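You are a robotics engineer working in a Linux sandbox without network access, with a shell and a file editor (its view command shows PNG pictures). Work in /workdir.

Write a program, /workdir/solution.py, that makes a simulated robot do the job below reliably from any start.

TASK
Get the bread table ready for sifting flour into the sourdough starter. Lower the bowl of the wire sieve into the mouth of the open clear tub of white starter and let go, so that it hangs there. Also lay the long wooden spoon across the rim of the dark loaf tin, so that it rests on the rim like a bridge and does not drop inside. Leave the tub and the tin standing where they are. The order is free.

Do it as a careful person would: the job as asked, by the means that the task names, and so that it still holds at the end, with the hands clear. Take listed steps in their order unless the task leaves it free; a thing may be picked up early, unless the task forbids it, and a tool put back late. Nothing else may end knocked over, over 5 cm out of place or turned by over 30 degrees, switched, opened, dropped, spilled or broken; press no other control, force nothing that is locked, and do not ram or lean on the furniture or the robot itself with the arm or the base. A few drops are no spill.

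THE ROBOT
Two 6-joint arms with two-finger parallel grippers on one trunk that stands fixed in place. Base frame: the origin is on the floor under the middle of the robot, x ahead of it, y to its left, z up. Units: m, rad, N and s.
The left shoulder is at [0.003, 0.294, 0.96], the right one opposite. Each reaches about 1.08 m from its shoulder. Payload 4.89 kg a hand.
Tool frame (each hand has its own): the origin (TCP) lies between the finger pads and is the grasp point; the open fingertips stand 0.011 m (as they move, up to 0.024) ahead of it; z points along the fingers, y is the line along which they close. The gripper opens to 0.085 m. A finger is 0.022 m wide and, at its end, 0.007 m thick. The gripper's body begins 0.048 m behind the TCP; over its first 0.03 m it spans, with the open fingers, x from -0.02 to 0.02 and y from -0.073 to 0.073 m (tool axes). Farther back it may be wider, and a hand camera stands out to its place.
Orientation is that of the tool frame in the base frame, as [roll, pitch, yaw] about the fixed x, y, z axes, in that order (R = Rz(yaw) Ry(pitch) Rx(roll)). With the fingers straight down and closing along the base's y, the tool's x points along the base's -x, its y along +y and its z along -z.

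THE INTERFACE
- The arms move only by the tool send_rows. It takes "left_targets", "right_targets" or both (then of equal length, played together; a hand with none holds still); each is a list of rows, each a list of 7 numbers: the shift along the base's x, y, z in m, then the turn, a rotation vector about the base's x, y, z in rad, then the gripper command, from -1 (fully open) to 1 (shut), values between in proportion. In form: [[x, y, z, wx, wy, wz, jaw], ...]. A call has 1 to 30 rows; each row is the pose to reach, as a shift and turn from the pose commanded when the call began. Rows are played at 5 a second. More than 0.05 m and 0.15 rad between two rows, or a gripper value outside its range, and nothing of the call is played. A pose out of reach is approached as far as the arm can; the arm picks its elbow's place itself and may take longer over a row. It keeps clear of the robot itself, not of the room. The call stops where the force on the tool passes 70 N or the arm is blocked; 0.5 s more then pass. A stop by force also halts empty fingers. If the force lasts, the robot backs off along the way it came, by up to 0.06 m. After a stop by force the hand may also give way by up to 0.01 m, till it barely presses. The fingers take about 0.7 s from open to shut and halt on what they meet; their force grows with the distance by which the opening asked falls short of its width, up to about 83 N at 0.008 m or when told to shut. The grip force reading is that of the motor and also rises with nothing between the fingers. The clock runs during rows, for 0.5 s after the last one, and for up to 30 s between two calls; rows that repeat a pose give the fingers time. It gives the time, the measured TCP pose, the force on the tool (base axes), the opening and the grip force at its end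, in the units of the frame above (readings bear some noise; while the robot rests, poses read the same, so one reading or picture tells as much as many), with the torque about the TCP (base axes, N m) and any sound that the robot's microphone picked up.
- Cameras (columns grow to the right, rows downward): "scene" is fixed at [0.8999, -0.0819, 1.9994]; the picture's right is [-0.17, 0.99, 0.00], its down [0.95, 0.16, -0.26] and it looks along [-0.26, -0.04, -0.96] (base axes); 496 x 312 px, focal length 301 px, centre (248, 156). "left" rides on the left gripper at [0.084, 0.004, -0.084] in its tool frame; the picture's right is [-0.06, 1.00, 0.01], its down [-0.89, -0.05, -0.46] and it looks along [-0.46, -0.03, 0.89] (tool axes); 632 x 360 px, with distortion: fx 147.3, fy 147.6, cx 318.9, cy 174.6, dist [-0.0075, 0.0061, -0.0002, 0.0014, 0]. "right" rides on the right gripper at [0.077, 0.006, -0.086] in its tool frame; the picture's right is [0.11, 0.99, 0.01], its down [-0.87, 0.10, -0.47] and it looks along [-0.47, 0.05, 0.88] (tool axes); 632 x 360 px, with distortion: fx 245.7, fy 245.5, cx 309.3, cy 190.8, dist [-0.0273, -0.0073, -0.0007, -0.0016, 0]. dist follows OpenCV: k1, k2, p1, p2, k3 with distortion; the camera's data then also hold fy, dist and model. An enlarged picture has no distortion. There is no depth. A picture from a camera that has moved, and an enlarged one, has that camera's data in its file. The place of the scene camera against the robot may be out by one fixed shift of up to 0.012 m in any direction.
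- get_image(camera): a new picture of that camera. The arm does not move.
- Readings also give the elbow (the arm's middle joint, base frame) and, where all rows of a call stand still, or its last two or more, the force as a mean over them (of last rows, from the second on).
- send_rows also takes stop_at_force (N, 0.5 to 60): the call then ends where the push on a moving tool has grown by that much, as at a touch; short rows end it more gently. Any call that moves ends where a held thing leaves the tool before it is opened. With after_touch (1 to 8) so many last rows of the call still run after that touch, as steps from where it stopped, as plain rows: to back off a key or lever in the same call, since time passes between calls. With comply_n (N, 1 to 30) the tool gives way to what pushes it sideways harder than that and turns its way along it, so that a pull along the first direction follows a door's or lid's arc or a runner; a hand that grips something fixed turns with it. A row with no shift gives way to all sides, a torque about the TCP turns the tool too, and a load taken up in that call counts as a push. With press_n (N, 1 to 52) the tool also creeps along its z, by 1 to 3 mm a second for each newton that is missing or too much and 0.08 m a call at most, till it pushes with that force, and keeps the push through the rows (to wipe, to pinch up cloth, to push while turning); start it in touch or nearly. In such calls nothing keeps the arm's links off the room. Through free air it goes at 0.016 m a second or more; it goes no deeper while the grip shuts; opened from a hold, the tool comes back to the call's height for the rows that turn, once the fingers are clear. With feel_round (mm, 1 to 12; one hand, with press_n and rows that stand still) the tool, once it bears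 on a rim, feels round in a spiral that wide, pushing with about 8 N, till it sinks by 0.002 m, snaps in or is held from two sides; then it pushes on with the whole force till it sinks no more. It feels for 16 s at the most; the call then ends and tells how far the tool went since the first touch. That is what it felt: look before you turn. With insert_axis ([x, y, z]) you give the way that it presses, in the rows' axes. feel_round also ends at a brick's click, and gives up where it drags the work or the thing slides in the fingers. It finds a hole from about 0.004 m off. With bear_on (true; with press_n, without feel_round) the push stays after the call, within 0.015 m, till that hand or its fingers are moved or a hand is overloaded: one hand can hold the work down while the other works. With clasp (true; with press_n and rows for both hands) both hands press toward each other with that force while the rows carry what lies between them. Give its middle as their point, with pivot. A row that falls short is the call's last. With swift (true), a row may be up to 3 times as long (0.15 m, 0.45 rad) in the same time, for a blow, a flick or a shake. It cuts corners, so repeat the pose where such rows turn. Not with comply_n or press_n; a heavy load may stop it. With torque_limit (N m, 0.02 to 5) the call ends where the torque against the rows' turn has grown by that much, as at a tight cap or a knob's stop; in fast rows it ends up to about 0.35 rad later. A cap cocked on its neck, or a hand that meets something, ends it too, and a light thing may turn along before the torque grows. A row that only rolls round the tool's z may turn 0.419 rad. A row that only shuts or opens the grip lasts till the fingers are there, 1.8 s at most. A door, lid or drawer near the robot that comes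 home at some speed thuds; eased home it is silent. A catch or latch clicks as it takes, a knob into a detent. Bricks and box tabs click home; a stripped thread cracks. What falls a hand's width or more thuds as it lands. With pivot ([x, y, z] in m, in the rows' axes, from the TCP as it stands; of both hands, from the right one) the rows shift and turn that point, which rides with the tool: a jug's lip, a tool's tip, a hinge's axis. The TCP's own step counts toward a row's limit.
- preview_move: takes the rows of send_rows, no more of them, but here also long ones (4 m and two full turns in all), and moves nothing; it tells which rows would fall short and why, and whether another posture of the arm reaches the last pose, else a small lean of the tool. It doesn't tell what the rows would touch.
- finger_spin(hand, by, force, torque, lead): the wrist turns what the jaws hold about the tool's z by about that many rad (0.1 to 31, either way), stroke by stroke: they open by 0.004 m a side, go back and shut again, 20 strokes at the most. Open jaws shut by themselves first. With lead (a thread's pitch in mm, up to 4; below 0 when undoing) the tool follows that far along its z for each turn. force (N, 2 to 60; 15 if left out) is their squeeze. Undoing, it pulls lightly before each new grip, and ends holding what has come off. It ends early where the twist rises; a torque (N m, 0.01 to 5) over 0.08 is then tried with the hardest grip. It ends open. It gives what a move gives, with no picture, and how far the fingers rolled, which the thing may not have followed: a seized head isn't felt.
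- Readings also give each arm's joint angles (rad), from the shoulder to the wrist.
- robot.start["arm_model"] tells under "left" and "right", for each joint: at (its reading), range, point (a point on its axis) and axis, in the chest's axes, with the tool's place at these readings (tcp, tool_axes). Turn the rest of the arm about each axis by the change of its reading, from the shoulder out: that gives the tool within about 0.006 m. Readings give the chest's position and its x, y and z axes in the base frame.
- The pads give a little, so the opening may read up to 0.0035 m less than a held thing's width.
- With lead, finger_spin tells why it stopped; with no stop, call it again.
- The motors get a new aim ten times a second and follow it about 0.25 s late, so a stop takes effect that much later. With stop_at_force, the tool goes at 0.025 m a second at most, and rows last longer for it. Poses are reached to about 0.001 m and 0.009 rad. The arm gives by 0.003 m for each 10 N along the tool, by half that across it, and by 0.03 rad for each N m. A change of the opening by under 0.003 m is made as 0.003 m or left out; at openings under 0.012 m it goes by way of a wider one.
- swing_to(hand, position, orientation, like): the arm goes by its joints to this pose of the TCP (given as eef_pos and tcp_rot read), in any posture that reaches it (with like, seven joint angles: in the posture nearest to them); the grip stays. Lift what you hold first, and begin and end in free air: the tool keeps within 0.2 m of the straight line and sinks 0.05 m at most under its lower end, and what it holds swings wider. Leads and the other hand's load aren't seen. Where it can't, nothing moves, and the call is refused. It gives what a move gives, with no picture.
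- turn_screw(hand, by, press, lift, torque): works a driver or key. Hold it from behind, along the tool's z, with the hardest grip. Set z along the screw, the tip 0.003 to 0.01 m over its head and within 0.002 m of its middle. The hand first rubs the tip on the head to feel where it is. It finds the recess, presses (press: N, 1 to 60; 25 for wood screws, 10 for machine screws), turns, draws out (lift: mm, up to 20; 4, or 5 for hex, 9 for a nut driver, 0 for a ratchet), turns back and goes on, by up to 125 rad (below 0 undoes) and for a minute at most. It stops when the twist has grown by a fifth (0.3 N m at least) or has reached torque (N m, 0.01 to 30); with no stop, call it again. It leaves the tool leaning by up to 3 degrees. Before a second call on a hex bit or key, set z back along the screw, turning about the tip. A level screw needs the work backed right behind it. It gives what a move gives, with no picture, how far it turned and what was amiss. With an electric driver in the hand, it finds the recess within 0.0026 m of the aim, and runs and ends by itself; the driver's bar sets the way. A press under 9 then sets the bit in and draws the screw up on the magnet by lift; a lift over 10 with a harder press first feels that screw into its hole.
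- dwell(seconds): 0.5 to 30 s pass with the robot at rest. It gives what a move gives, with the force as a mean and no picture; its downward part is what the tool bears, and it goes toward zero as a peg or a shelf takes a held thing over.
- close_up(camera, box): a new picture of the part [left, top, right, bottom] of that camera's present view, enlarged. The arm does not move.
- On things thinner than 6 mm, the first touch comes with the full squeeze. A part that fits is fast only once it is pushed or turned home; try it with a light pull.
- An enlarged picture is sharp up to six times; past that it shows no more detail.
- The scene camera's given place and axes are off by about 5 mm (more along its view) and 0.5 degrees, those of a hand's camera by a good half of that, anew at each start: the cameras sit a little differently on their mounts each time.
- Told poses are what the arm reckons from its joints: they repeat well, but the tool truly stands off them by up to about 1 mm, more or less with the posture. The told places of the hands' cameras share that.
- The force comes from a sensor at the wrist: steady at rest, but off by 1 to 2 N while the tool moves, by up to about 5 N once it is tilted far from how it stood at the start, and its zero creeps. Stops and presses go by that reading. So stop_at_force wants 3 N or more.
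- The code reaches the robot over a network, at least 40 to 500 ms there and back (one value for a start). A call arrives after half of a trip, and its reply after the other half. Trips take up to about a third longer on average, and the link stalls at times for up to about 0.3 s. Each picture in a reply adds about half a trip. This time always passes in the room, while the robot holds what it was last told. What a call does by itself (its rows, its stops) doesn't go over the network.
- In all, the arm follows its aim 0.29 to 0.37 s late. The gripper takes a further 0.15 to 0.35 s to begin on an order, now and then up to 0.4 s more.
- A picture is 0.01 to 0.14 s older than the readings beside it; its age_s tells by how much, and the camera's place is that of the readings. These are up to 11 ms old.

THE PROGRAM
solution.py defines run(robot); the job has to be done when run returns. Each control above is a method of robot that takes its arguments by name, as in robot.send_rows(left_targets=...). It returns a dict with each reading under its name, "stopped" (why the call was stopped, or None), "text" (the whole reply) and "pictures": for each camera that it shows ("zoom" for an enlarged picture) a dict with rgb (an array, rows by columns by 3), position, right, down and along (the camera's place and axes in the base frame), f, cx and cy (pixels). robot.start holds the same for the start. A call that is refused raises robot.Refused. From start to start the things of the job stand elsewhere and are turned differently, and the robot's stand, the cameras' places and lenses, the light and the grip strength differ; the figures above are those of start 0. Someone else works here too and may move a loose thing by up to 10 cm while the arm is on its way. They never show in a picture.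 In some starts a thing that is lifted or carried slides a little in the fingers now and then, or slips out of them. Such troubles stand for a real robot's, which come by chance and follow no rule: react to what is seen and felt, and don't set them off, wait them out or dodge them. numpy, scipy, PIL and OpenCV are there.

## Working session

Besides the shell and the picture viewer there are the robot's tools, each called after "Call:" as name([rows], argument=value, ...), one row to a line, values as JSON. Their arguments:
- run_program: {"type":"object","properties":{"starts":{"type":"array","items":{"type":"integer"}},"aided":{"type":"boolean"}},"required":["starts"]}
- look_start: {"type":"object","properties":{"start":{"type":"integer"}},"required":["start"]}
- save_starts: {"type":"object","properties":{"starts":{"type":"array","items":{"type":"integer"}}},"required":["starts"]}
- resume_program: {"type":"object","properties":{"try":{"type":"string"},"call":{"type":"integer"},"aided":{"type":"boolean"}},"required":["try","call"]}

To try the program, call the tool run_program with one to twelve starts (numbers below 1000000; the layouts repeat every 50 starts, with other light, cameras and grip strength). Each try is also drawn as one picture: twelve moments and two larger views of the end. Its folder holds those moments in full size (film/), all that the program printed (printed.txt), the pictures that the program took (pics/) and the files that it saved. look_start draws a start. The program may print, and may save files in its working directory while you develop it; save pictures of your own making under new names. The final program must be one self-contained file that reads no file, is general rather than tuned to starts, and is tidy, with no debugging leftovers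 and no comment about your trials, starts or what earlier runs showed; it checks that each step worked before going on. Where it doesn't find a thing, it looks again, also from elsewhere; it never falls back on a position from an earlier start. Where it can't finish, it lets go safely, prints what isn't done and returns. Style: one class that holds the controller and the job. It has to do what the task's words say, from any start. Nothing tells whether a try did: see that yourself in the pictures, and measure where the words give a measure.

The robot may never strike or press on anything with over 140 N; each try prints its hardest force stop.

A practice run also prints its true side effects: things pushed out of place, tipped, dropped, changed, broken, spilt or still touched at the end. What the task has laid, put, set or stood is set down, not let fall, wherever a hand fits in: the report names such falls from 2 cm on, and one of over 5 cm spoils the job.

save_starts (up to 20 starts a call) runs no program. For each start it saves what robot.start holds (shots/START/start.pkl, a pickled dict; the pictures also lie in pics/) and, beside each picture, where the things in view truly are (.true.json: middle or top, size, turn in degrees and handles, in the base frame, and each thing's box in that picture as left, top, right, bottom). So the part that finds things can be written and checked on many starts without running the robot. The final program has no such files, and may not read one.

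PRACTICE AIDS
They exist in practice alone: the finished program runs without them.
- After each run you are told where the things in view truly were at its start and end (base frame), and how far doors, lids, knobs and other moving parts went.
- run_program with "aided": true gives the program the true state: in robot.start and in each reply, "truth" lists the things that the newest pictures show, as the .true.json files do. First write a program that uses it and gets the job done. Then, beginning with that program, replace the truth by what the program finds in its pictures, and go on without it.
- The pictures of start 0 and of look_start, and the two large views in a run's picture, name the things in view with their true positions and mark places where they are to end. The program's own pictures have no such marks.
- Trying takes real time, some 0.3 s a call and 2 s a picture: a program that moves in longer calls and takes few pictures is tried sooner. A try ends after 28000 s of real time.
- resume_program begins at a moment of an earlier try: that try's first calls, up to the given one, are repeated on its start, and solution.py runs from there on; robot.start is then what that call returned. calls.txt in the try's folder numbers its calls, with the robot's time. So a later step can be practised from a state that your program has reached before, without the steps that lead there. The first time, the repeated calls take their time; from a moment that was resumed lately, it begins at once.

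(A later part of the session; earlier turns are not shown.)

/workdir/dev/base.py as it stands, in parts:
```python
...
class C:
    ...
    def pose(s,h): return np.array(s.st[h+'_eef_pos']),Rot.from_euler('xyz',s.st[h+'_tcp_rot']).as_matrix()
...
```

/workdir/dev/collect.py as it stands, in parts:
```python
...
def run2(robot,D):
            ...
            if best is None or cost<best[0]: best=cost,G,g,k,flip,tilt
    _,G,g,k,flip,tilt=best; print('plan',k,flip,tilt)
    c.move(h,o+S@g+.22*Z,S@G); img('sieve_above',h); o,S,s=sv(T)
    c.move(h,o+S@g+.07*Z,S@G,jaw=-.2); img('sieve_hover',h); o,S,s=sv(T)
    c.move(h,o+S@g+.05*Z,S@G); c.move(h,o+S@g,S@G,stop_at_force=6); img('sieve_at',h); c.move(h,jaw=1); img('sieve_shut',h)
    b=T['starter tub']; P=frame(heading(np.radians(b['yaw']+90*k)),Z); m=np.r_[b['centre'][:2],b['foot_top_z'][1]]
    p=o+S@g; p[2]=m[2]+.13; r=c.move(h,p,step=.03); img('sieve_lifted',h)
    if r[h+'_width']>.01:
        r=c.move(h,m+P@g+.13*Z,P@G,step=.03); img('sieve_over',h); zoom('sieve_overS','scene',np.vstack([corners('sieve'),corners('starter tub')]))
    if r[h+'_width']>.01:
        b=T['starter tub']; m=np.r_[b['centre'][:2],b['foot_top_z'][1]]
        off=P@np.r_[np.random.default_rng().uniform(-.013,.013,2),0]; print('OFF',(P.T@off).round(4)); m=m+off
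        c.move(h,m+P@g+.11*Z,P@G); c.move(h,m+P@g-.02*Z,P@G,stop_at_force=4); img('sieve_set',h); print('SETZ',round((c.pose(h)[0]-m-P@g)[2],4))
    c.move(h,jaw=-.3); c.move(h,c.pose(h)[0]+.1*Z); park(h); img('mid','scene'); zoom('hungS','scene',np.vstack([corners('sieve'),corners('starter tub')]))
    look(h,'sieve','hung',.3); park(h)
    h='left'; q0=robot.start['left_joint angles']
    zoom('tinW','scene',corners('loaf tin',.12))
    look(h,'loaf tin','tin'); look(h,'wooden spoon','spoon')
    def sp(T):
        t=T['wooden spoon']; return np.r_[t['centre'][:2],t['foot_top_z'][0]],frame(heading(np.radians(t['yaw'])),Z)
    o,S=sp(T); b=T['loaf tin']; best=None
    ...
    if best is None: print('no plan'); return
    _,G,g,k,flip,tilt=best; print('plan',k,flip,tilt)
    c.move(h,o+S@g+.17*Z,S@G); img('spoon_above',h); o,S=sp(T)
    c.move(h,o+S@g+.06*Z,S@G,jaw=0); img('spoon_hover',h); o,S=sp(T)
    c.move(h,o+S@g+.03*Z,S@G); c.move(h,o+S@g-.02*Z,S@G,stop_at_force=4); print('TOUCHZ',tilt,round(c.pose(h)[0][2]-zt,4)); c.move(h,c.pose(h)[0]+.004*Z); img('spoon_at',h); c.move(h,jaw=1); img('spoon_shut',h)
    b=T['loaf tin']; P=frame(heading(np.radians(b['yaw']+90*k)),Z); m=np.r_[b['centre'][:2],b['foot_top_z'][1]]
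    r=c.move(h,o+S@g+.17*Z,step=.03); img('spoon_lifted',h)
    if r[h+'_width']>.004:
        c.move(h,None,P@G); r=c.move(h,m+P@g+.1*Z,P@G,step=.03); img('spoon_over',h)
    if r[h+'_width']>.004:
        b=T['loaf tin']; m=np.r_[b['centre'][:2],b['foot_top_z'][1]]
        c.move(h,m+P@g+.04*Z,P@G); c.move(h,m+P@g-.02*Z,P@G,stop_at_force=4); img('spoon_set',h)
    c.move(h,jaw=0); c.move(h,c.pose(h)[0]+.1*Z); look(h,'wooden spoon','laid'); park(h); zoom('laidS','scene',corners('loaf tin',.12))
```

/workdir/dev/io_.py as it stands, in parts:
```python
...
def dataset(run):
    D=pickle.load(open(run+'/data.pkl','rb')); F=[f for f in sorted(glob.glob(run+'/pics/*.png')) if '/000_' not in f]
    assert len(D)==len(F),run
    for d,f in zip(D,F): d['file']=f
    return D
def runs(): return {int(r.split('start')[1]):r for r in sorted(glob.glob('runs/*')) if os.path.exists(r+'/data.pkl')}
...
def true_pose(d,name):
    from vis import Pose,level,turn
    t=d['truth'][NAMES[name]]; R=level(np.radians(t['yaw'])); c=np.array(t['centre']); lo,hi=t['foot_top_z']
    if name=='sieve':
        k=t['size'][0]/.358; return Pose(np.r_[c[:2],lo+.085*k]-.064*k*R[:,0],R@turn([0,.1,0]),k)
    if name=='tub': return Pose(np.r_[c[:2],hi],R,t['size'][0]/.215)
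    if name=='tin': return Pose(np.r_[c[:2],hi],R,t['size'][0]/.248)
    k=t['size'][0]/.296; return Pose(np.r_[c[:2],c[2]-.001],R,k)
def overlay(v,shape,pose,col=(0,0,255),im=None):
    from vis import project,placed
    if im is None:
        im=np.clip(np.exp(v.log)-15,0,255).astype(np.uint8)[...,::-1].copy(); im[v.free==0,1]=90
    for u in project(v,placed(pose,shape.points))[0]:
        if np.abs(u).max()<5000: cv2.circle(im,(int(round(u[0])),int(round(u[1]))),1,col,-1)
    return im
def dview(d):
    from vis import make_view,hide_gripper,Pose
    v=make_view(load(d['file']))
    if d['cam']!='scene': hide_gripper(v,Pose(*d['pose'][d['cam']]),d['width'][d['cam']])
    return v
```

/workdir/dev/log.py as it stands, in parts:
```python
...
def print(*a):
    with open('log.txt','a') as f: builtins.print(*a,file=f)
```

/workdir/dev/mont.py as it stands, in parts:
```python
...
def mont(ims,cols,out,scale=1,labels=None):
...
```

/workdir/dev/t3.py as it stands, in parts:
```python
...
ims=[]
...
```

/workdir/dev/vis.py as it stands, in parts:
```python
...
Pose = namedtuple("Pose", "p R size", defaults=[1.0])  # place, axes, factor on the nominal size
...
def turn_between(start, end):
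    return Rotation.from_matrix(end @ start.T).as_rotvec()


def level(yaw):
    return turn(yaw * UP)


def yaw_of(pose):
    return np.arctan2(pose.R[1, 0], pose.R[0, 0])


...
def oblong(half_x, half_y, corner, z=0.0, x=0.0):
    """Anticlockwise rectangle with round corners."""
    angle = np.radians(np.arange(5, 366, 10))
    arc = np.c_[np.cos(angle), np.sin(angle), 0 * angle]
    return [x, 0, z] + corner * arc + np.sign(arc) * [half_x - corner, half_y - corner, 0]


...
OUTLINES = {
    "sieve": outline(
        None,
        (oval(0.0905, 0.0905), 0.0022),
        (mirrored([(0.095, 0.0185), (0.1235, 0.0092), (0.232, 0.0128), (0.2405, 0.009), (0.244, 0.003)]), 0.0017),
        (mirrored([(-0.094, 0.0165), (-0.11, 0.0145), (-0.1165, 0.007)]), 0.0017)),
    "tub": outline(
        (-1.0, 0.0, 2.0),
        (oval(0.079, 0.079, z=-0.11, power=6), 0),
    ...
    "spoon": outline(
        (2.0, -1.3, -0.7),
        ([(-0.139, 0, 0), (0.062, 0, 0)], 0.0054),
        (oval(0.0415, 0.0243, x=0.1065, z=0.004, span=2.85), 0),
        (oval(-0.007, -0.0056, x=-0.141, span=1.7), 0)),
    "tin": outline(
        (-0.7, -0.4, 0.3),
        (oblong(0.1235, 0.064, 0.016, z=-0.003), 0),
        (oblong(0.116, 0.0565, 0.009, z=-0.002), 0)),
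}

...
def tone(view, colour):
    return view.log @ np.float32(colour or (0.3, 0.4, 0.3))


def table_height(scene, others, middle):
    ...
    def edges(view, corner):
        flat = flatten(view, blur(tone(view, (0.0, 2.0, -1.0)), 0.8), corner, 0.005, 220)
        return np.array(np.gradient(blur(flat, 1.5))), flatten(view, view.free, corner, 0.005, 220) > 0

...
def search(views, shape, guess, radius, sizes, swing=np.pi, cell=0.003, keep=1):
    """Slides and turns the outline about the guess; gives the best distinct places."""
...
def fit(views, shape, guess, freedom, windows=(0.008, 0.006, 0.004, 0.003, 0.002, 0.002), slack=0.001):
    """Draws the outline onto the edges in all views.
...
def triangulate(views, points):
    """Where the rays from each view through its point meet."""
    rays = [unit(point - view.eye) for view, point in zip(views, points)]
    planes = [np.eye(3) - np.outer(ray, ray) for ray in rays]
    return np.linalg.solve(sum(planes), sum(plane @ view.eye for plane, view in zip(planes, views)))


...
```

View /workdir/dev/m1.png

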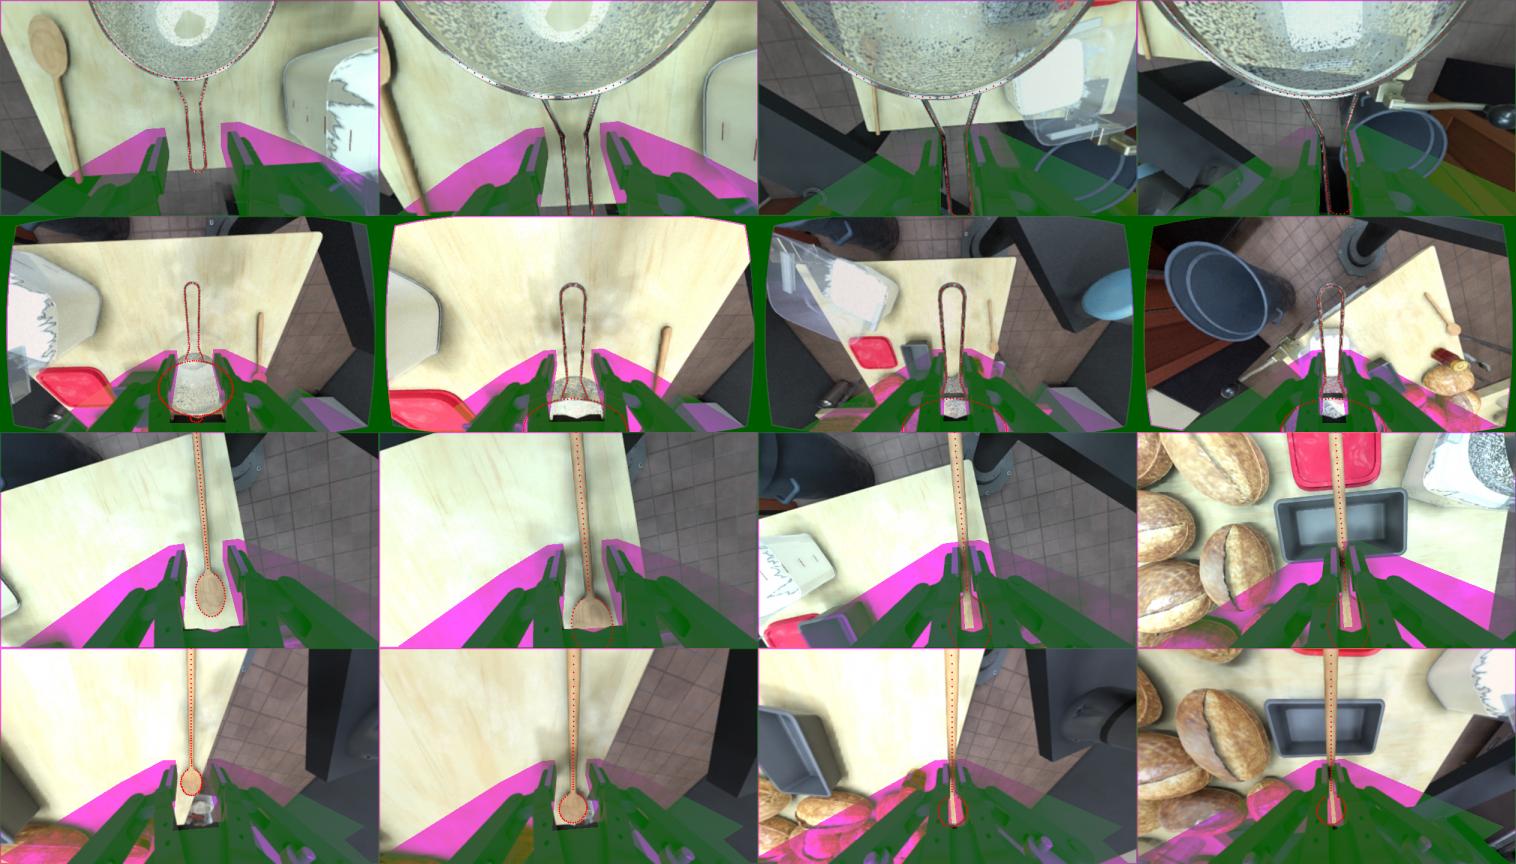

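```bash
cd /workdir; python3 - <<'E'
s=open('dev/vis.py').read()
s=s.replace(""",
        (oblong(0.116, 0.0565, 0.009, z=-0.002), 0)),""","""),""")
s=s.replace("(-0.7, -0.4, 0.3)","lambda r, g, b: 1.7 * b - 1.2 * r - 0.6 * g")
s=s.replace("(-1.0, 0.0, 2.0)","lambda r, g, b: 2 * b - r")
s=s.replace("(2.0, -1.3, -0.7)","lambda r, g, b: -np.abs(2 * r - 1.3 * g - 0.7 * b - 1)")
s=s.replace("(0.0, 2.0, -1.0)","lambda r, g, b: 2 * g - b")
s=s.replace("return view.log @ np.float32(colour or (0.3, 0.4, 0.3))","return colour(*cv2.split(view.log)) if colour else view.log.mean(axis=2)")
s=s.replace("[(-0.094, 0.0165), (-0.11, 0.0145), (-0.1165, 0.007)]","[(-0.094, 0.016), (-0.1085, 0.0135), (-0.1135, 0.007)]").replace("x=0.1065, z=0.004","x=0.108, z=0.004").replace("x=-0.141,","x=-0.14,")
open('dev/vis.py','w').write(s)
E
export OMP_NUM_THREADS=1 OPENBLAS_NUM_THREADS=1; python3 dev/t3.py | grep -v -e res -e worst | sed '3,10d'
cat > dev/t5.py <<'E'
import sys,time; sys.path.insert(0,'dev')
from io_ import *; from vis import *; from mont import *
from multiprocessing import Pool
cv2.setNumThreads(1); np.set_printoptions(linewidth=200,suppress=True)
def stereo(V,sh,g,tl):
    ms=[search([v],sh,g,.05,g.size*np.linspace(.88,1.12,7),.2)[0] for v in V]
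    p=triangulate(V,[m.pose.p for m in ms]); g=Pose(p,ms[0].pose.R,np.mean([m.pose.size*np.linalg.norm(p-v.eye)/np.linalg.norm(m.pose.p-v.eye) for m,v in zip(ms,V)]))
    return fit(V,sh,g,[.02,.02,.02,*tl,.1,.05])
def job(a):
    s,r=a; D={d['tag']:d for d in dataset(r)}; out=f'{s}'; ims=[]
    if 'sieve_set' in D:
        T=true_pose(D['hung0'],'tub'); g=T._replace(R=level(yaw_of(true_pose(D['hung0'],'sieve')))); V=[dview(D['hung'+k]) for k in '01']
        m=stereo(V,OUTLINES['sieve'],g,(.1,.1)); out+=f' hung {m.share:.2f} {(1000*(m.pose.p-T.p)).round()} {np.degrees(g.R.T@turn_between(g.R,m.pose.R)).round()}'
        for t in ('sieve_over','sieve_overS'):
            v=dview(D[t]); T=true_pose(D[t],'tub'); m0=search([v],OUTLINES['tub'],T,.13,[T.size],.4)[0]; m=fit([v],OUTLINES['tub'],m0.pose,[.01,.01,.004,0,0,.05,0],slack=0)
            out+=f' |{m0.share:.2f} {m.share:.2f} {1000*np.linalg.norm(m.pose.p-T.p):.0f}'
    if 'spoon_set' in D:
        T=true_pose(D['laid0'],'spoon'); V=[dview(D['laid'+k]) for k in '01']
        m=stereo(V,OUTLINES['spoon'],T,(0,.1)); out+=f' laid {m.share:.2f} {(1000*(m.pose.p-T.p)).round()} {np.degrees(T.R.T@turn_between(T.R,m.pose.R)).round()[1]}'; ims.append((m.share,overlay(V[0],OUTLINES['spoon'],m.pose)))
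        t='spoon_over'; v=dview(D[t]); T=true_pose(D[t],'tin'); m0=search([v],OUTLINES['tin'],T,.13,[T.size],.4)[0]; m=fit([v],OUTLINES['tin'],m0.pose,[.01,.01,.004,0,0,.05,0],slack=0)
        out+=f' |{m0.share:.2f} {m.share:.2f} {1000*np.linalg.norm(m.pose.p-T.p):.0f}'
    return out.replace('. ',' ').replace('  ',' '),ims
with Pool(2) as P: O=P.map(job,runs().items())
for o in O: print(o[0])
mont([i[1] for i in sorted(sum([o[1] for o in O],[]),key=lambda x:x[0])[:6]],3,'dev/m1.png',scale=.7)
E
python3 dev/t5.py
```

```text
sieve
  mean [ 0.7  0.9 -1.6 -1.   0.6 -0.1  0.2 95.6 94.2 99.  90.2 75.2 73.   3.3]
spoon
  mean [  2.5   0.    1.1   0.    0.1  -0.3   0.1  97.7 100.   95.6  95.7  73.6  73.3   6.6]
  std [ 2.6  2.2  4.   0.   0.8  0.4  1.3  1.3  0.   2.4 10.4  6.1  5.6  5.5]
  min [ -4.   -3.6  -5.3  -0.   -1.   -0.9  -4.1  94.  100.   91.   62.   57.8  53.7   1.1]
  max [  6.8   5.4  12.1   0.    2.3   0.3   2.1 100.  100.  100.  100.   82.9  81.   26.8]
tin
  mean [  2.2  -0.4   1.9   0.    0.   -0.    0.3 100.  100.   82.3  82.1   3.6]
  std [2.2 2.3 2.9 0.  0.  0.3 0.2 0.  0.  4.1 4.  1.7]
  min [ -2.6  -5.2  -2.   -0.   -0.   -0.6  -0.1 100.  100.   70.2  70.4   1.8]
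  max [  6.3   3.6   9.4   0.    0.    0.7   1.1 100.  100.   87.5  88.4   9.2]
13 hung 0.96 [-1 3 2.] [-0 0 0.] |0.24 0.48 56 |0.44 0.78 11 laid 0.82 [-1 -0 5.] 1.0 |0.56 0.96 4
14 hung 0.93 [-1 1 5.] [1 0 0.] |0.36 0.73 2 |0.32 0.62 14 laid 0.81 [ 3 -8 3.] 1.0 |0.56 0.94 6
15 laid 0.44 [-11 16  3.] 3.0 |0.77 0.96 3
16 hung 0.95 [-3 -1 2.] [ 0 0 -0.] |0.20 0.33 126 |0.54 0.78 11 laid 0.92 [ 6 0 -1.] -0.0 |0.78 0.95 6
17 hung 0.89 [ 4 1 -0.] [-2 -1 0.] |0.27 0.55 2 |0.59 0.85 5 laid 0.83 [ 6 -3 1.] 2.0 |0.47 0.84 6
18 hung 0.91 [2 1 1.] [ 1 -0 -1.] |0.26 0.45 41 |0.35 0.75 7 laid 0.84 [ 2 -2 6.] 1.0 |0.55 0.84 6
19 hung 0.96 [-2 4 2.] [-0 -0 0.] |0.30 0.88 3 |0.41 0.81 14 laid 0.99 [ 5 -3 6.] 0.0 |0.52 0.82 7
20 hung 0.89 [ 1 -3 0.] [0 0 0.] |0.22 0.48 52 |0.31 0.54 15 laid 0.91 [ 0 2 -1.] 0.0 |0.76 0.94 3
21 hung 0.95 [1 3 2.] [0 0 0.] |0.21 0.78 2 |0.53 0.73 18 laid 0.98 [ 0 -0 -3.] 0.0 |0.80 0.94 2
22 hung 0.91 [ 2 -0 -1.] [ 2 -1 0.] |0.35 0.60 2 |0.45 0.70 7 laid 0.99 [ 2 -2 -1.] 0.0 |0.70 0.85 2
23 hung 0.93 [-1 5 4.] [-0 -1 0.] |0.30 0.56 38 |0.28 0.40 109 laid 0.82 [1 4 7.] 2.0 |0.54 0.83 7
24 laid 1.00 [ 5 -3 -2.] -5.0 |0.55 0.95 5
25 hung 0.92 [-4 -3 2.] [-0 -1 1.] |0.26 0.68 3 |0.41 0.62 8
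26 hung 0.82 [-1 -8 2.] [ 1 -2 -0.] |0.33 0.56 31 |0.50 0.75 6 laid 0.99 [ 4 -2 1.] 0.0 |0.69 0.83 4
27 laid 0.97 [ 2 -2 -4.] -0.0 |0.52 0.85 2
28 hung 0.78 [-4 1 4.] [ 1 -1 -0.] |0.20 0.62 2 |0.40 0.81 16
29 laid 0.67 [ 0 -1 3.] 2.0 |0.72 0.83 2
30 hung 0.85 [-1 5 -1.] [-1 -1 1.] |0.39 0.78 3 |0.49 0.85 7
31 hung 0.96 [1 4 6.] [-0 0 -0.] |0.25 0.82 5 |0.46 0.64 15 laid 0.48 [ 10 -1 -14.] 3.0 |0.78 0.94 6
32 hung 0.93 [ 4 -1 -9.] [ 1 0 -0.] |0.30 0.69 9 |0.32 0.60 12 laid 0.70 [-8 7 2.] -1.0 |0.51 0.83 3
33 hung 0.89 [-1 -5 12.] [-2 -4 1.] |0.36 0.67 4 |0.19 0.23 46 laid 0.93 [1 3 3.] 1.0 |0.69 0.83 5
34 hung 0.93 [ 1 -6 4.] [ 1 -2 1.] |0.14 0.65 27 |0.52 0.67 10 laid 0.85 [ 7 0 -0.] 1.0 |0.63 0.77 5
35 hung 0.92 [2 0 3.] [ 2 -0 -0.] |0.20 0.36 27 |0.51 0.72 14 laid 0.77 [ 3 -0 1.] 2.0 |0.51 0.85 3
36 hung 0.96 [-0 2 -0.] [ 2 -1 -0.] |0.39 0.68 3 |0.42 0.72 12 laid 0.76 [ 2 -6 -0.] 1.0 |0.51 0.84 4
37 hung 0.74 [2 5 5.] [-1 1 0.] |0.20 0.35 84 |0.45 0.82 10
38 hung 0.88 [-1 2 5.] [-1 -1 0.] |0.39 0.75 1 |0.26 0.36 7 laid 0.88 [4 1 6.] 1.0 |0.48 0.83 8
```

View /workdir/dev/m1.png

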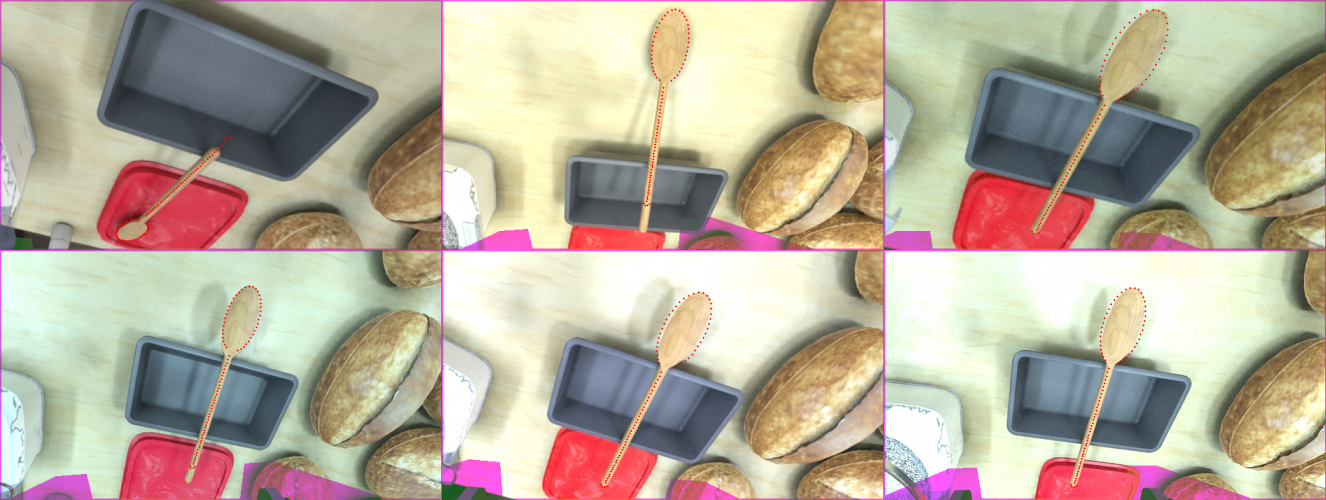

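```bash
cd /workdir && ls . dev runs && cat dev/vis.py
```

```text
.:
dev
pics
runs
shots
solution.py
start0

dev:
aided.py
base.py
collect.py
io_.py
log.py
m1.png
m2.png
mont.py
rect.py
t1.py
t2.py
t3.py
t4.py
t5.py
tri.py
vis.py

runs:
003_start0
004_start0
005_start0
006_start1
007_start0
007_start10
007_start11
007_start12
007_start2
007_start3
007_start4
007_start5
007_start6
007_start7
007_start8
007_start9
008_start13
008_start14
009_start15
009_start16
009_start17
009_start18
009_start19
009_start20
009_start21
009_start22
009_start23
009_start24
009_start25
009_start26
010_start27
010_start28
010_start29
010_start30
010_start31
010_start32
010_start33
010_start34
010_start35
010_start36
010_start37
010_start38
from collections import namedtuple

import cv2
import numpy as np
from scipy import fft, ndimage
from scipy.spatial.transform import Rotation

UP = np.array([0.0, 0.0, 1.0])

Pose = namedtuple("Pose", "p R size", defaults=[1.0])  # place, axes, factor on the nominal size
View = namedtuple("View", "matrix eye f log free")  # pinhole picture; free marks usable pixels
Outline = namedtuple("Outline", "points normals half part colour")
Match = namedtuple("Match", "pose share")  # share: how much of the visible outline was seen


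# ---------------------------------------------------------------- geometry

def unit(v):
    return v / np.linalg.norm(v, axis=-1, keepdims=True)


def turn(vector):
    return cv2.Rodrigues(np.asarray(vector, float))[0]


def turn_between(start, end):
    return Rotation.from_matrix(end @ start.T).as_rotvec()


def level(yaw):
    return turn(yaw * UP)


def yaw_of(pose):
    return np.arctan2(pose.R[1, 0], pose.R[0, 0])


def placed(pose, points):
    """Base-frame places of points that are given in a thing's own frame."""
    return pose.p + pose.size * np.asarray(points, float) @ pose.R.T


def shifted(pose, shift):
    return pose._replace(p=pose.p + shift)


def compose(outer, inner):
    return Pose(outer.p + outer.R @ inner.p, outer.R @ inner.R, inner.size)


def inverse(pose):
    return Pose(-pose.R.T @ pose.p, pose.R.T)


# ---------------------------------------------------------------- the things' outlines

def oval(half_x, half_y, z=0.0, x=0.0, power=2.0, span=np.pi):
    """Anticlockwise superellipse; a high power makes it a rounded square."""
    angle = np.linspace(-span, span, 241)
    c, s = np.cos(angle), np.sin(angle)
    radius = (np.abs(c) ** power + np.abs(s) ** power) ** (-1 / power)
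    return np.c_[x + half_x * radius * c, half_y * radius * s, np.full(len(c), z)]


def oblong(half_x, half_y, corner, z=0.0, x=0.0):
    """Anticlockwise rectangle with round corners."""
    angle = np.radians(np.arange(5, 366, 10))
    arc = np.c_[np.cos(angle), np.sin(angle), 0 * angle]
    return [x, 0, z] + corner * arc + np.sign(arc) * [half_x - corner, half_y - corner, 0]


def mirrored(side):
    """A line on one side of the x axis, continued back along the other."""
    return np.array([(x, y, 0.0) for x, y in side] + [(x, -y, 0.0) for x, y in side[::-1]])


def outline(colour, *strokes):
    """Samples strokes (line, half width) evenly. A stroke without width is an edge.

    colour weighs log R, G and B so that the thing stands out; None stands for shiny wire,
    which may be lighter or darker than what lies behind it.
    """
    columns = []
    for part, (line, half) in enumerate(strokes):
        run = np.r_[0, np.cumsum(np.linalg.norm(np.diff(line, axis=0), axis=1))]
        marks = np.linspace(0, run[-1], int(run[-1] / 0.005) + 1)
        knots = np.column_stack([np.interp(marks, run, axis) for axis in np.transpose(line)])
        count = len(knots) - 1
        columns.append(((knots[1:] + knots[:-1]) / 2, unit(np.cross(np.diff(knots, axis=0), UP)),
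                        np.full(count, half), np.full(count, part)))
    return Outline(*map(np.concatenate, zip(*columns)), colour)


# Origins: the middle of the sieve's ring, of the tub's and tin's rim, and of the spoon.
# x points to the sieve's handle, a tab of the tub, the spoon's head, and along the tin.
OUTLINES = {
    "sieve": outline(
        None,
        (oval(0.0905, 0.0905), 0.0022),
        (mirrored([(0.095, 0.0185), (0.1235, 0.0092), (0.232, 0.0128), (0.2405, 0.009), (0.244, 0.003)]), 0.0017),
        (mirrored([(-0.094, 0.016), (-0.1085, 0.0135), (-0.1135, 0.007)]), 0.0017)),
    "tub": outline(
        lambda r, g, b: 2 * b - r,
        (oval(0.079, 0.079, z=-0.11, power=6), 0),
        (oval(0.094, 0.094, power=6), 0),
        (oblong(0.0075, 0.046, 0.001, z=-0.031, x=0.1), 0),
        (oblong(0.0075, 0.046, 0.001, z=-0.031, x=-0.1), 0)),
    "spoon": outline(
        lambda r, g, b: -np.abs(2 * r - 1.3 * g - 0.7 * b - 1),
        ([(-0.139, 0, 0), (0.062, 0, 0)], 0.0054),
        (oval(0.0415, 0.0243, x=0.108, z=0.004, span=2.85), 0),
        (oval(-0.007, -0.0056, x=-0.14, span=1.7), 0)),
    "tin": outline(
        lambda r, g, b: 1.7 * b - 1.2 * r - 0.6 * g,
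        (oblong(0.1235, 0.064, 0.016, z=-0.003), 0)),
}


# ---------------------------------------------------------------- vision

def make_view(picture):
    rgb, f = picture["rgb"], picture["f"]
    lens = np.array([[f, 0, picture["cx"] - 0.5], [0, picture.get("fy", f), picture["cy"] - 0.5], [0, 0, 1]])
    free = np.ones(rgb.shape[:2], np.uint8)
    if picture.get("dist") is not None:
        rgb, free = (cv2.undistort(image, lens, np.asarray(picture["dist"], float)) for image in (rgb, free))
    axes, eye = np.array([picture[key] for key in ("right", "down", "along")]), np.array(picture["position"])
    free = cv2.erode(free, np.ones((5, 5), np.uint8), borderValue=0)
    return View(lens @ np.c_[axes, -axes @ eye], eye, f, np.log(rgb.astype(np.float32) + 15), free)


def project(view, points):
    """Pixels and depths of base-frame points."""
    ray = points @ view.matrix[:, :3].T + view.matrix[:, 3]
    depth = np.maximum(ray[..., 2], 1e-3)
    return ray[..., :2] / depth[..., None], depth


def sample(image, pixels):
    return ndimage.map_coordinates(image, [pixels[..., 1], pixels[..., 0]], order=1, mode="nearest")


def flatten(view, image, corner, cell, count):
    """An image of the view, laid on a level grid indexed [x, y] that begins at corner."""
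    grid = np.array([[0, cell, corner[0]], [cell, 0, corner[1]], [0, 0, corner[2]], [0, 0, 1]])
    return cv2.warpPerspective(image, view.matrix @ grid, (count, count), borderMode=cv2.BORDER_REPLICATE,
                               flags=cv2.WARP_INVERSE_MAP | cv2.INTER_LINEAR)


def blur(image, sigma):
    return cv2.GaussianBlur(image, (0, 0), sigma)


def tone(view, colour):
    return colour(*cv2.split(view.log)) if colour else view.log.mean(axis=2)


def table_height(scene, others, middle):
    """The level on which the pictures agree best about the table's edges."""
    def edges(view, corner):
        flat = flatten(view, blur(tone(view, lambda r, g, b: 2 * g - b), 0.8), corner, 0.005, 220)
        return np.array(np.gradient(blur(flat, 1.5))), flatten(view, view.free, corner, 0.005, 220) > 0

    def agreement(z):
        corner = [middle[0] - 0.55, middle[1] - 0.55, z]
        first, first_seen = edges(scene, corner)
        total = 0.0
        for view in others:
            second, seen = edges(view, corner)
            a, b = first[:, seen & first_seen], second[:, seen & first_seen]
            total += (a * b).sum() / (np.linalg.norm(a) * np.linalg.norm(b) + 1e-9)
        return total

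    return max(np.arange(0.65, 1.05, 0.005), key=agreement)


def edge_field(views, colour, corner, cell, count):
    """Directions of the edges on a level grid, as complex numbers of size 0 to 1."""
    total, cover = np.zeros((count, count), np.complex64), np.zeros((count, count), np.float32)
    fine = cell / 3
    for view in views:
        pixels = fine * view.f / abs(view.eye[2] - corner[2])
        flat = flatten(view, blur(tone(view, colour), max(0.5, pixels / 2)), corner, fine, 3 * count)
        gx, gy = np.gradient(flat, np.float32(fine))
        if colour:
            real, imag = blur(gx, 2.4), blur(gy, 2.4)
            strength = np.hypot(real, imag) + 12
        else:
            real, imag = blur(gx * gx - gy * gy, 2.4), blur(2 * gx * gy, 2.4)
            strength = blur(gx * gx + gy * gy, 2.4) + 30 ** 2
        seen = flatten(view, view.free, corner, cell, count)
        total += seen * ((real + 1j * imag) / strength)[::3, ::3]
        cover += seen
    return total / np.maximum(cover, 1)


def search(views, shape, guess, radius, sizes, swing=np.pi, cell=0.003, keep=1):
    """Slides and turns the outline about the guess; gives the best distinct places."""
    extent = max(sizes) * np.linalg.norm(shape.points[:, :2], axis=1).max()
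    count = fft.next_fast_len(int(2 * (radius + extent) / cell) + 4)
    corner = guess.p - [count // 2 * cell, count // 2 * cell, 0]
    heights = np.round((placed(guess, shape.points) - guess.p)[:, 2] / 0.012) * 0.012
    layers = [(heights == z, fft.fft2(edge_field(views, shape.colour, corner + z * UP, cell, count)))
              for z in np.unique(heights)]
    trials = [Pose(np.zeros(3), level(yaw) @ guess.R, size) for size in sizes
              for yaw in np.linspace(-swing, swing, 2 * int(swing * extent / (3 * cell)) + 1)]
    best, which = np.full((count, count), -1.0), np.zeros((count, count), int)
    for index, trial in enumerate(trials):
        cells = np.round(placed(trial, shape.points)[:, :2] / cell).astype(int)
        normals = shape.normals @ trial.R.T
        inward = -(normals[:, 0] + 1j * normals[:, 1])
        across = np.round(normals[:, :2] * shape.half[:, None] / cell).astype(int)
        spectrum = 0
        for chosen, field in layers:
            stamp = np.zeros((count, count), np.complex64)
            if shape.colour:
                bar = chosen & (shape.half > 0)
                stamp[tuple((cells + across)[chosen].T)] = inward[chosen]
                stamp[tuple((cells - across)[bar].T)] = -inward[bar]
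            else:
                stamp[tuple(cells[chosen].T)] = inward[chosen] ** 2
            spectrum = spectrum + field * np.conj(fft.fft2(stamp))
        score = fft.ifft2(spectrum).real / (len(cells) + (np.count_nonzero(shape.half) if shape.colour else 0))
        which[score > best] = index
        best = np.maximum(best, score)
    places = corner + cell * np.dstack([*np.indices(best.shape), np.zeros(best.shape)])
    best[np.linalg.norm(places - guess.p, axis=2) > radius] = -1
    found = []
    for _ in range(keep):
        peak = np.unravel_index(best.argmax(), best.shape)
        found.append(Match(trials[which[peak]]._replace(p=places[peak]), best[peak]))
        best[np.linalg.norm(places - places[peak], axis=2) < 0.05] = -1
    return found


def image_normals(view, shape, pose):
    """Pixels of the outline, its normals in the picture, and pixels per metre."""
    pixels, depth = project(view, placed(pose, shape.points))
    along = unit(project(view, placed(pose, shape.points + 1e-3 * np.cross(UP, shape.normals)))[0] - pixels + 1e-9)
    normals = along[:, ::-1] * [1, -1]
    outward = project(view, placed(pose, shape.points + 1e-3 * shape.normals))[0] - pixels
    return pixels, normals * np.sign((normals * outward).sum(1))[:, None], view.f / depth


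def trace(view, image, shape, pose, window):
    """Seeks each point of the outline along its normal: offsets (m), strengths, visibility."""
    pixels, normals, scale = image_normals(view, shape, pose)
    step = 0.0004
    offsets = step * np.arange(-int((2.5 * window + 0.008) / step), int((2.5 * window + 0.008) / step) + 1)
    across = normals * scale[:, None]
    lines = pixels[:, None] + offsets[:, None] * across[:, None]
    along = (across[:, ::-1] * [1, -1])[:, None]
    profile = np.mean([sample(image, lines + t * along) for t in np.linspace(-0.002, 0.002, 5)], axis=0)
    drop = -ndimage.gaussian_filter1d(profile, 2.0 if shape.colour else 1.2, axis=1, order=1) / step
    half = np.round(shape.half * pose.size / step).astype(int)[:, None]
    outer, inner = (np.take_along_axis(drop, np.clip(np.arange(len(offsets)) + side, 0, len(offsets) - 1), 1)
                    for side in (half, -half))
    if shape.colour:
        response = np.maximum(np.where(half > 0, np.minimum(outer, -inner), outer), 0) / 25
    else:
        response = np.sqrt(np.abs(outer * inner)) / 50
    response = response / (1 + response)
    peak = (response ** 2 * np.exp(-0.5 * (offsets / window) ** 2)).argmax(1)
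    return offsets[peak], response[np.arange(len(peak)), peak], sample(view.free, pixels) > 0


def fit(views, shape, guess, freedom, windows=(0.008, 0.006, 0.004, 0.003, 0.002, 0.002), slack=0.001):
    """Draws the outline onto the edges in all views.

    freedom tells how far the pose may leave the guess: shifts along and turns about the thing's
    own axes, then its size. Each view may also be out of place by about slack.
    """
    def pose_at(x, index=None):
        offset = 0 if index is None else x[7 + 3 * index:10 + 3 * index]
        return Pose(guess.p + guess.R @ x[:3] + offset, guess.R @ turn(x[3:6]), guess.size * (1 + x[6]))

    images = [blur(tone(view, shape.colour), max(0.5, 0.0004 * view.f / np.linalg.norm(view.eye - guess.p)))
              for view in views]
    prior = 1 / np.maximum(np.r_[freedom, [slack] * 3 * len(views)], 1e-6) ** 2
    x = np.zeros(len(prior))
    for window in windows:
        rows, gaps, weights, visible = [], [], [], []
        for index, (view, image) in enumerate(zip(views, images)):
            pixels, normals, scale = image_normals(view, shape, pose_at(x, index))
            gap, strength, seen = trace(view, image, shape, pose_at(x, index), window)
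            moved = [project(view, placed(pose_at(x + dx, index), shape.points))[0] for dx in 1e-5 * np.eye(len(x))]
            rows.append((((np.array(moved) - pixels) * normals).sum(2) / scale / 1e-5).T)
            gaps.append(gap)
            weights.append(strength * seen)
            visible.append(seen)
        rows, gaps, weights, visible = map(np.concatenate, (rows, gaps, weights, visible))
        change = np.zeros(len(x))
        for spread in (window, window / 2, window / 3, window / 3):
            pull = weights ** 2 / (1 + ((gaps - rows @ change) / spread) ** 2) ** 2 / 0.002 ** 2
            change = np.linalg.solve((rows.T * pull) @ rows + np.diag(prior), rows.T @ (pull * gaps) - prior * x)
        x += change
    hit = (np.abs(gaps - rows @ change) < 0.0012) & (weights > 0.4)
    parts = np.tile(shape.part, len(views))
    fit.detail = [round(hit[parts == k].sum() / max(1, visible[parts == k].sum()), 2) for k in np.unique(parts)]
    fit.res = (gaps - rows @ change, weights)
    return Match(pose_at(x), hit.sum() / max(visible.sum(), 12))


def triangulate(views, points):
    """Where the rays from each view through its point meet."""
    rays = [unit(point - view.eye) for view, point in zip(views, points)]
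    planes = [np.eye(3) - np.outer(ray, ray) for ray in rays]
    return np.linalg.solve(sum(planes), sum(plane @ view.eye for plane, view in zip(planes, views)))


def hide_gripper(view, tool, width):
    """Marks the pixels that the hand's own fingers and body cover."""
    finger = [(0.012, width / 2 - 0.002, 0.024), (0.012, width / 2 + 0.013, 0.024),
              (0.02, width / 2 - 0.002, -0.06), (0.02, 0.08, -0.06), (0.02, width / 2 + 0.035, -0.02)]
    parts = [[(sx * x, side * y, z) for x, y, z in finger for sx in (-1, 1)] for side in (-1, 1)]
    parts.append([(x, y, z) for x in (-0.03, 0.03) for y in (-0.05, 0.05) for z in (-0.06, -0.075)])
    for part in parts:
        cv2.fillConvexPoly(view.free, cv2.convexHull(project(view, placed(tool, part))[0].astype(np.int32)), 0)
```

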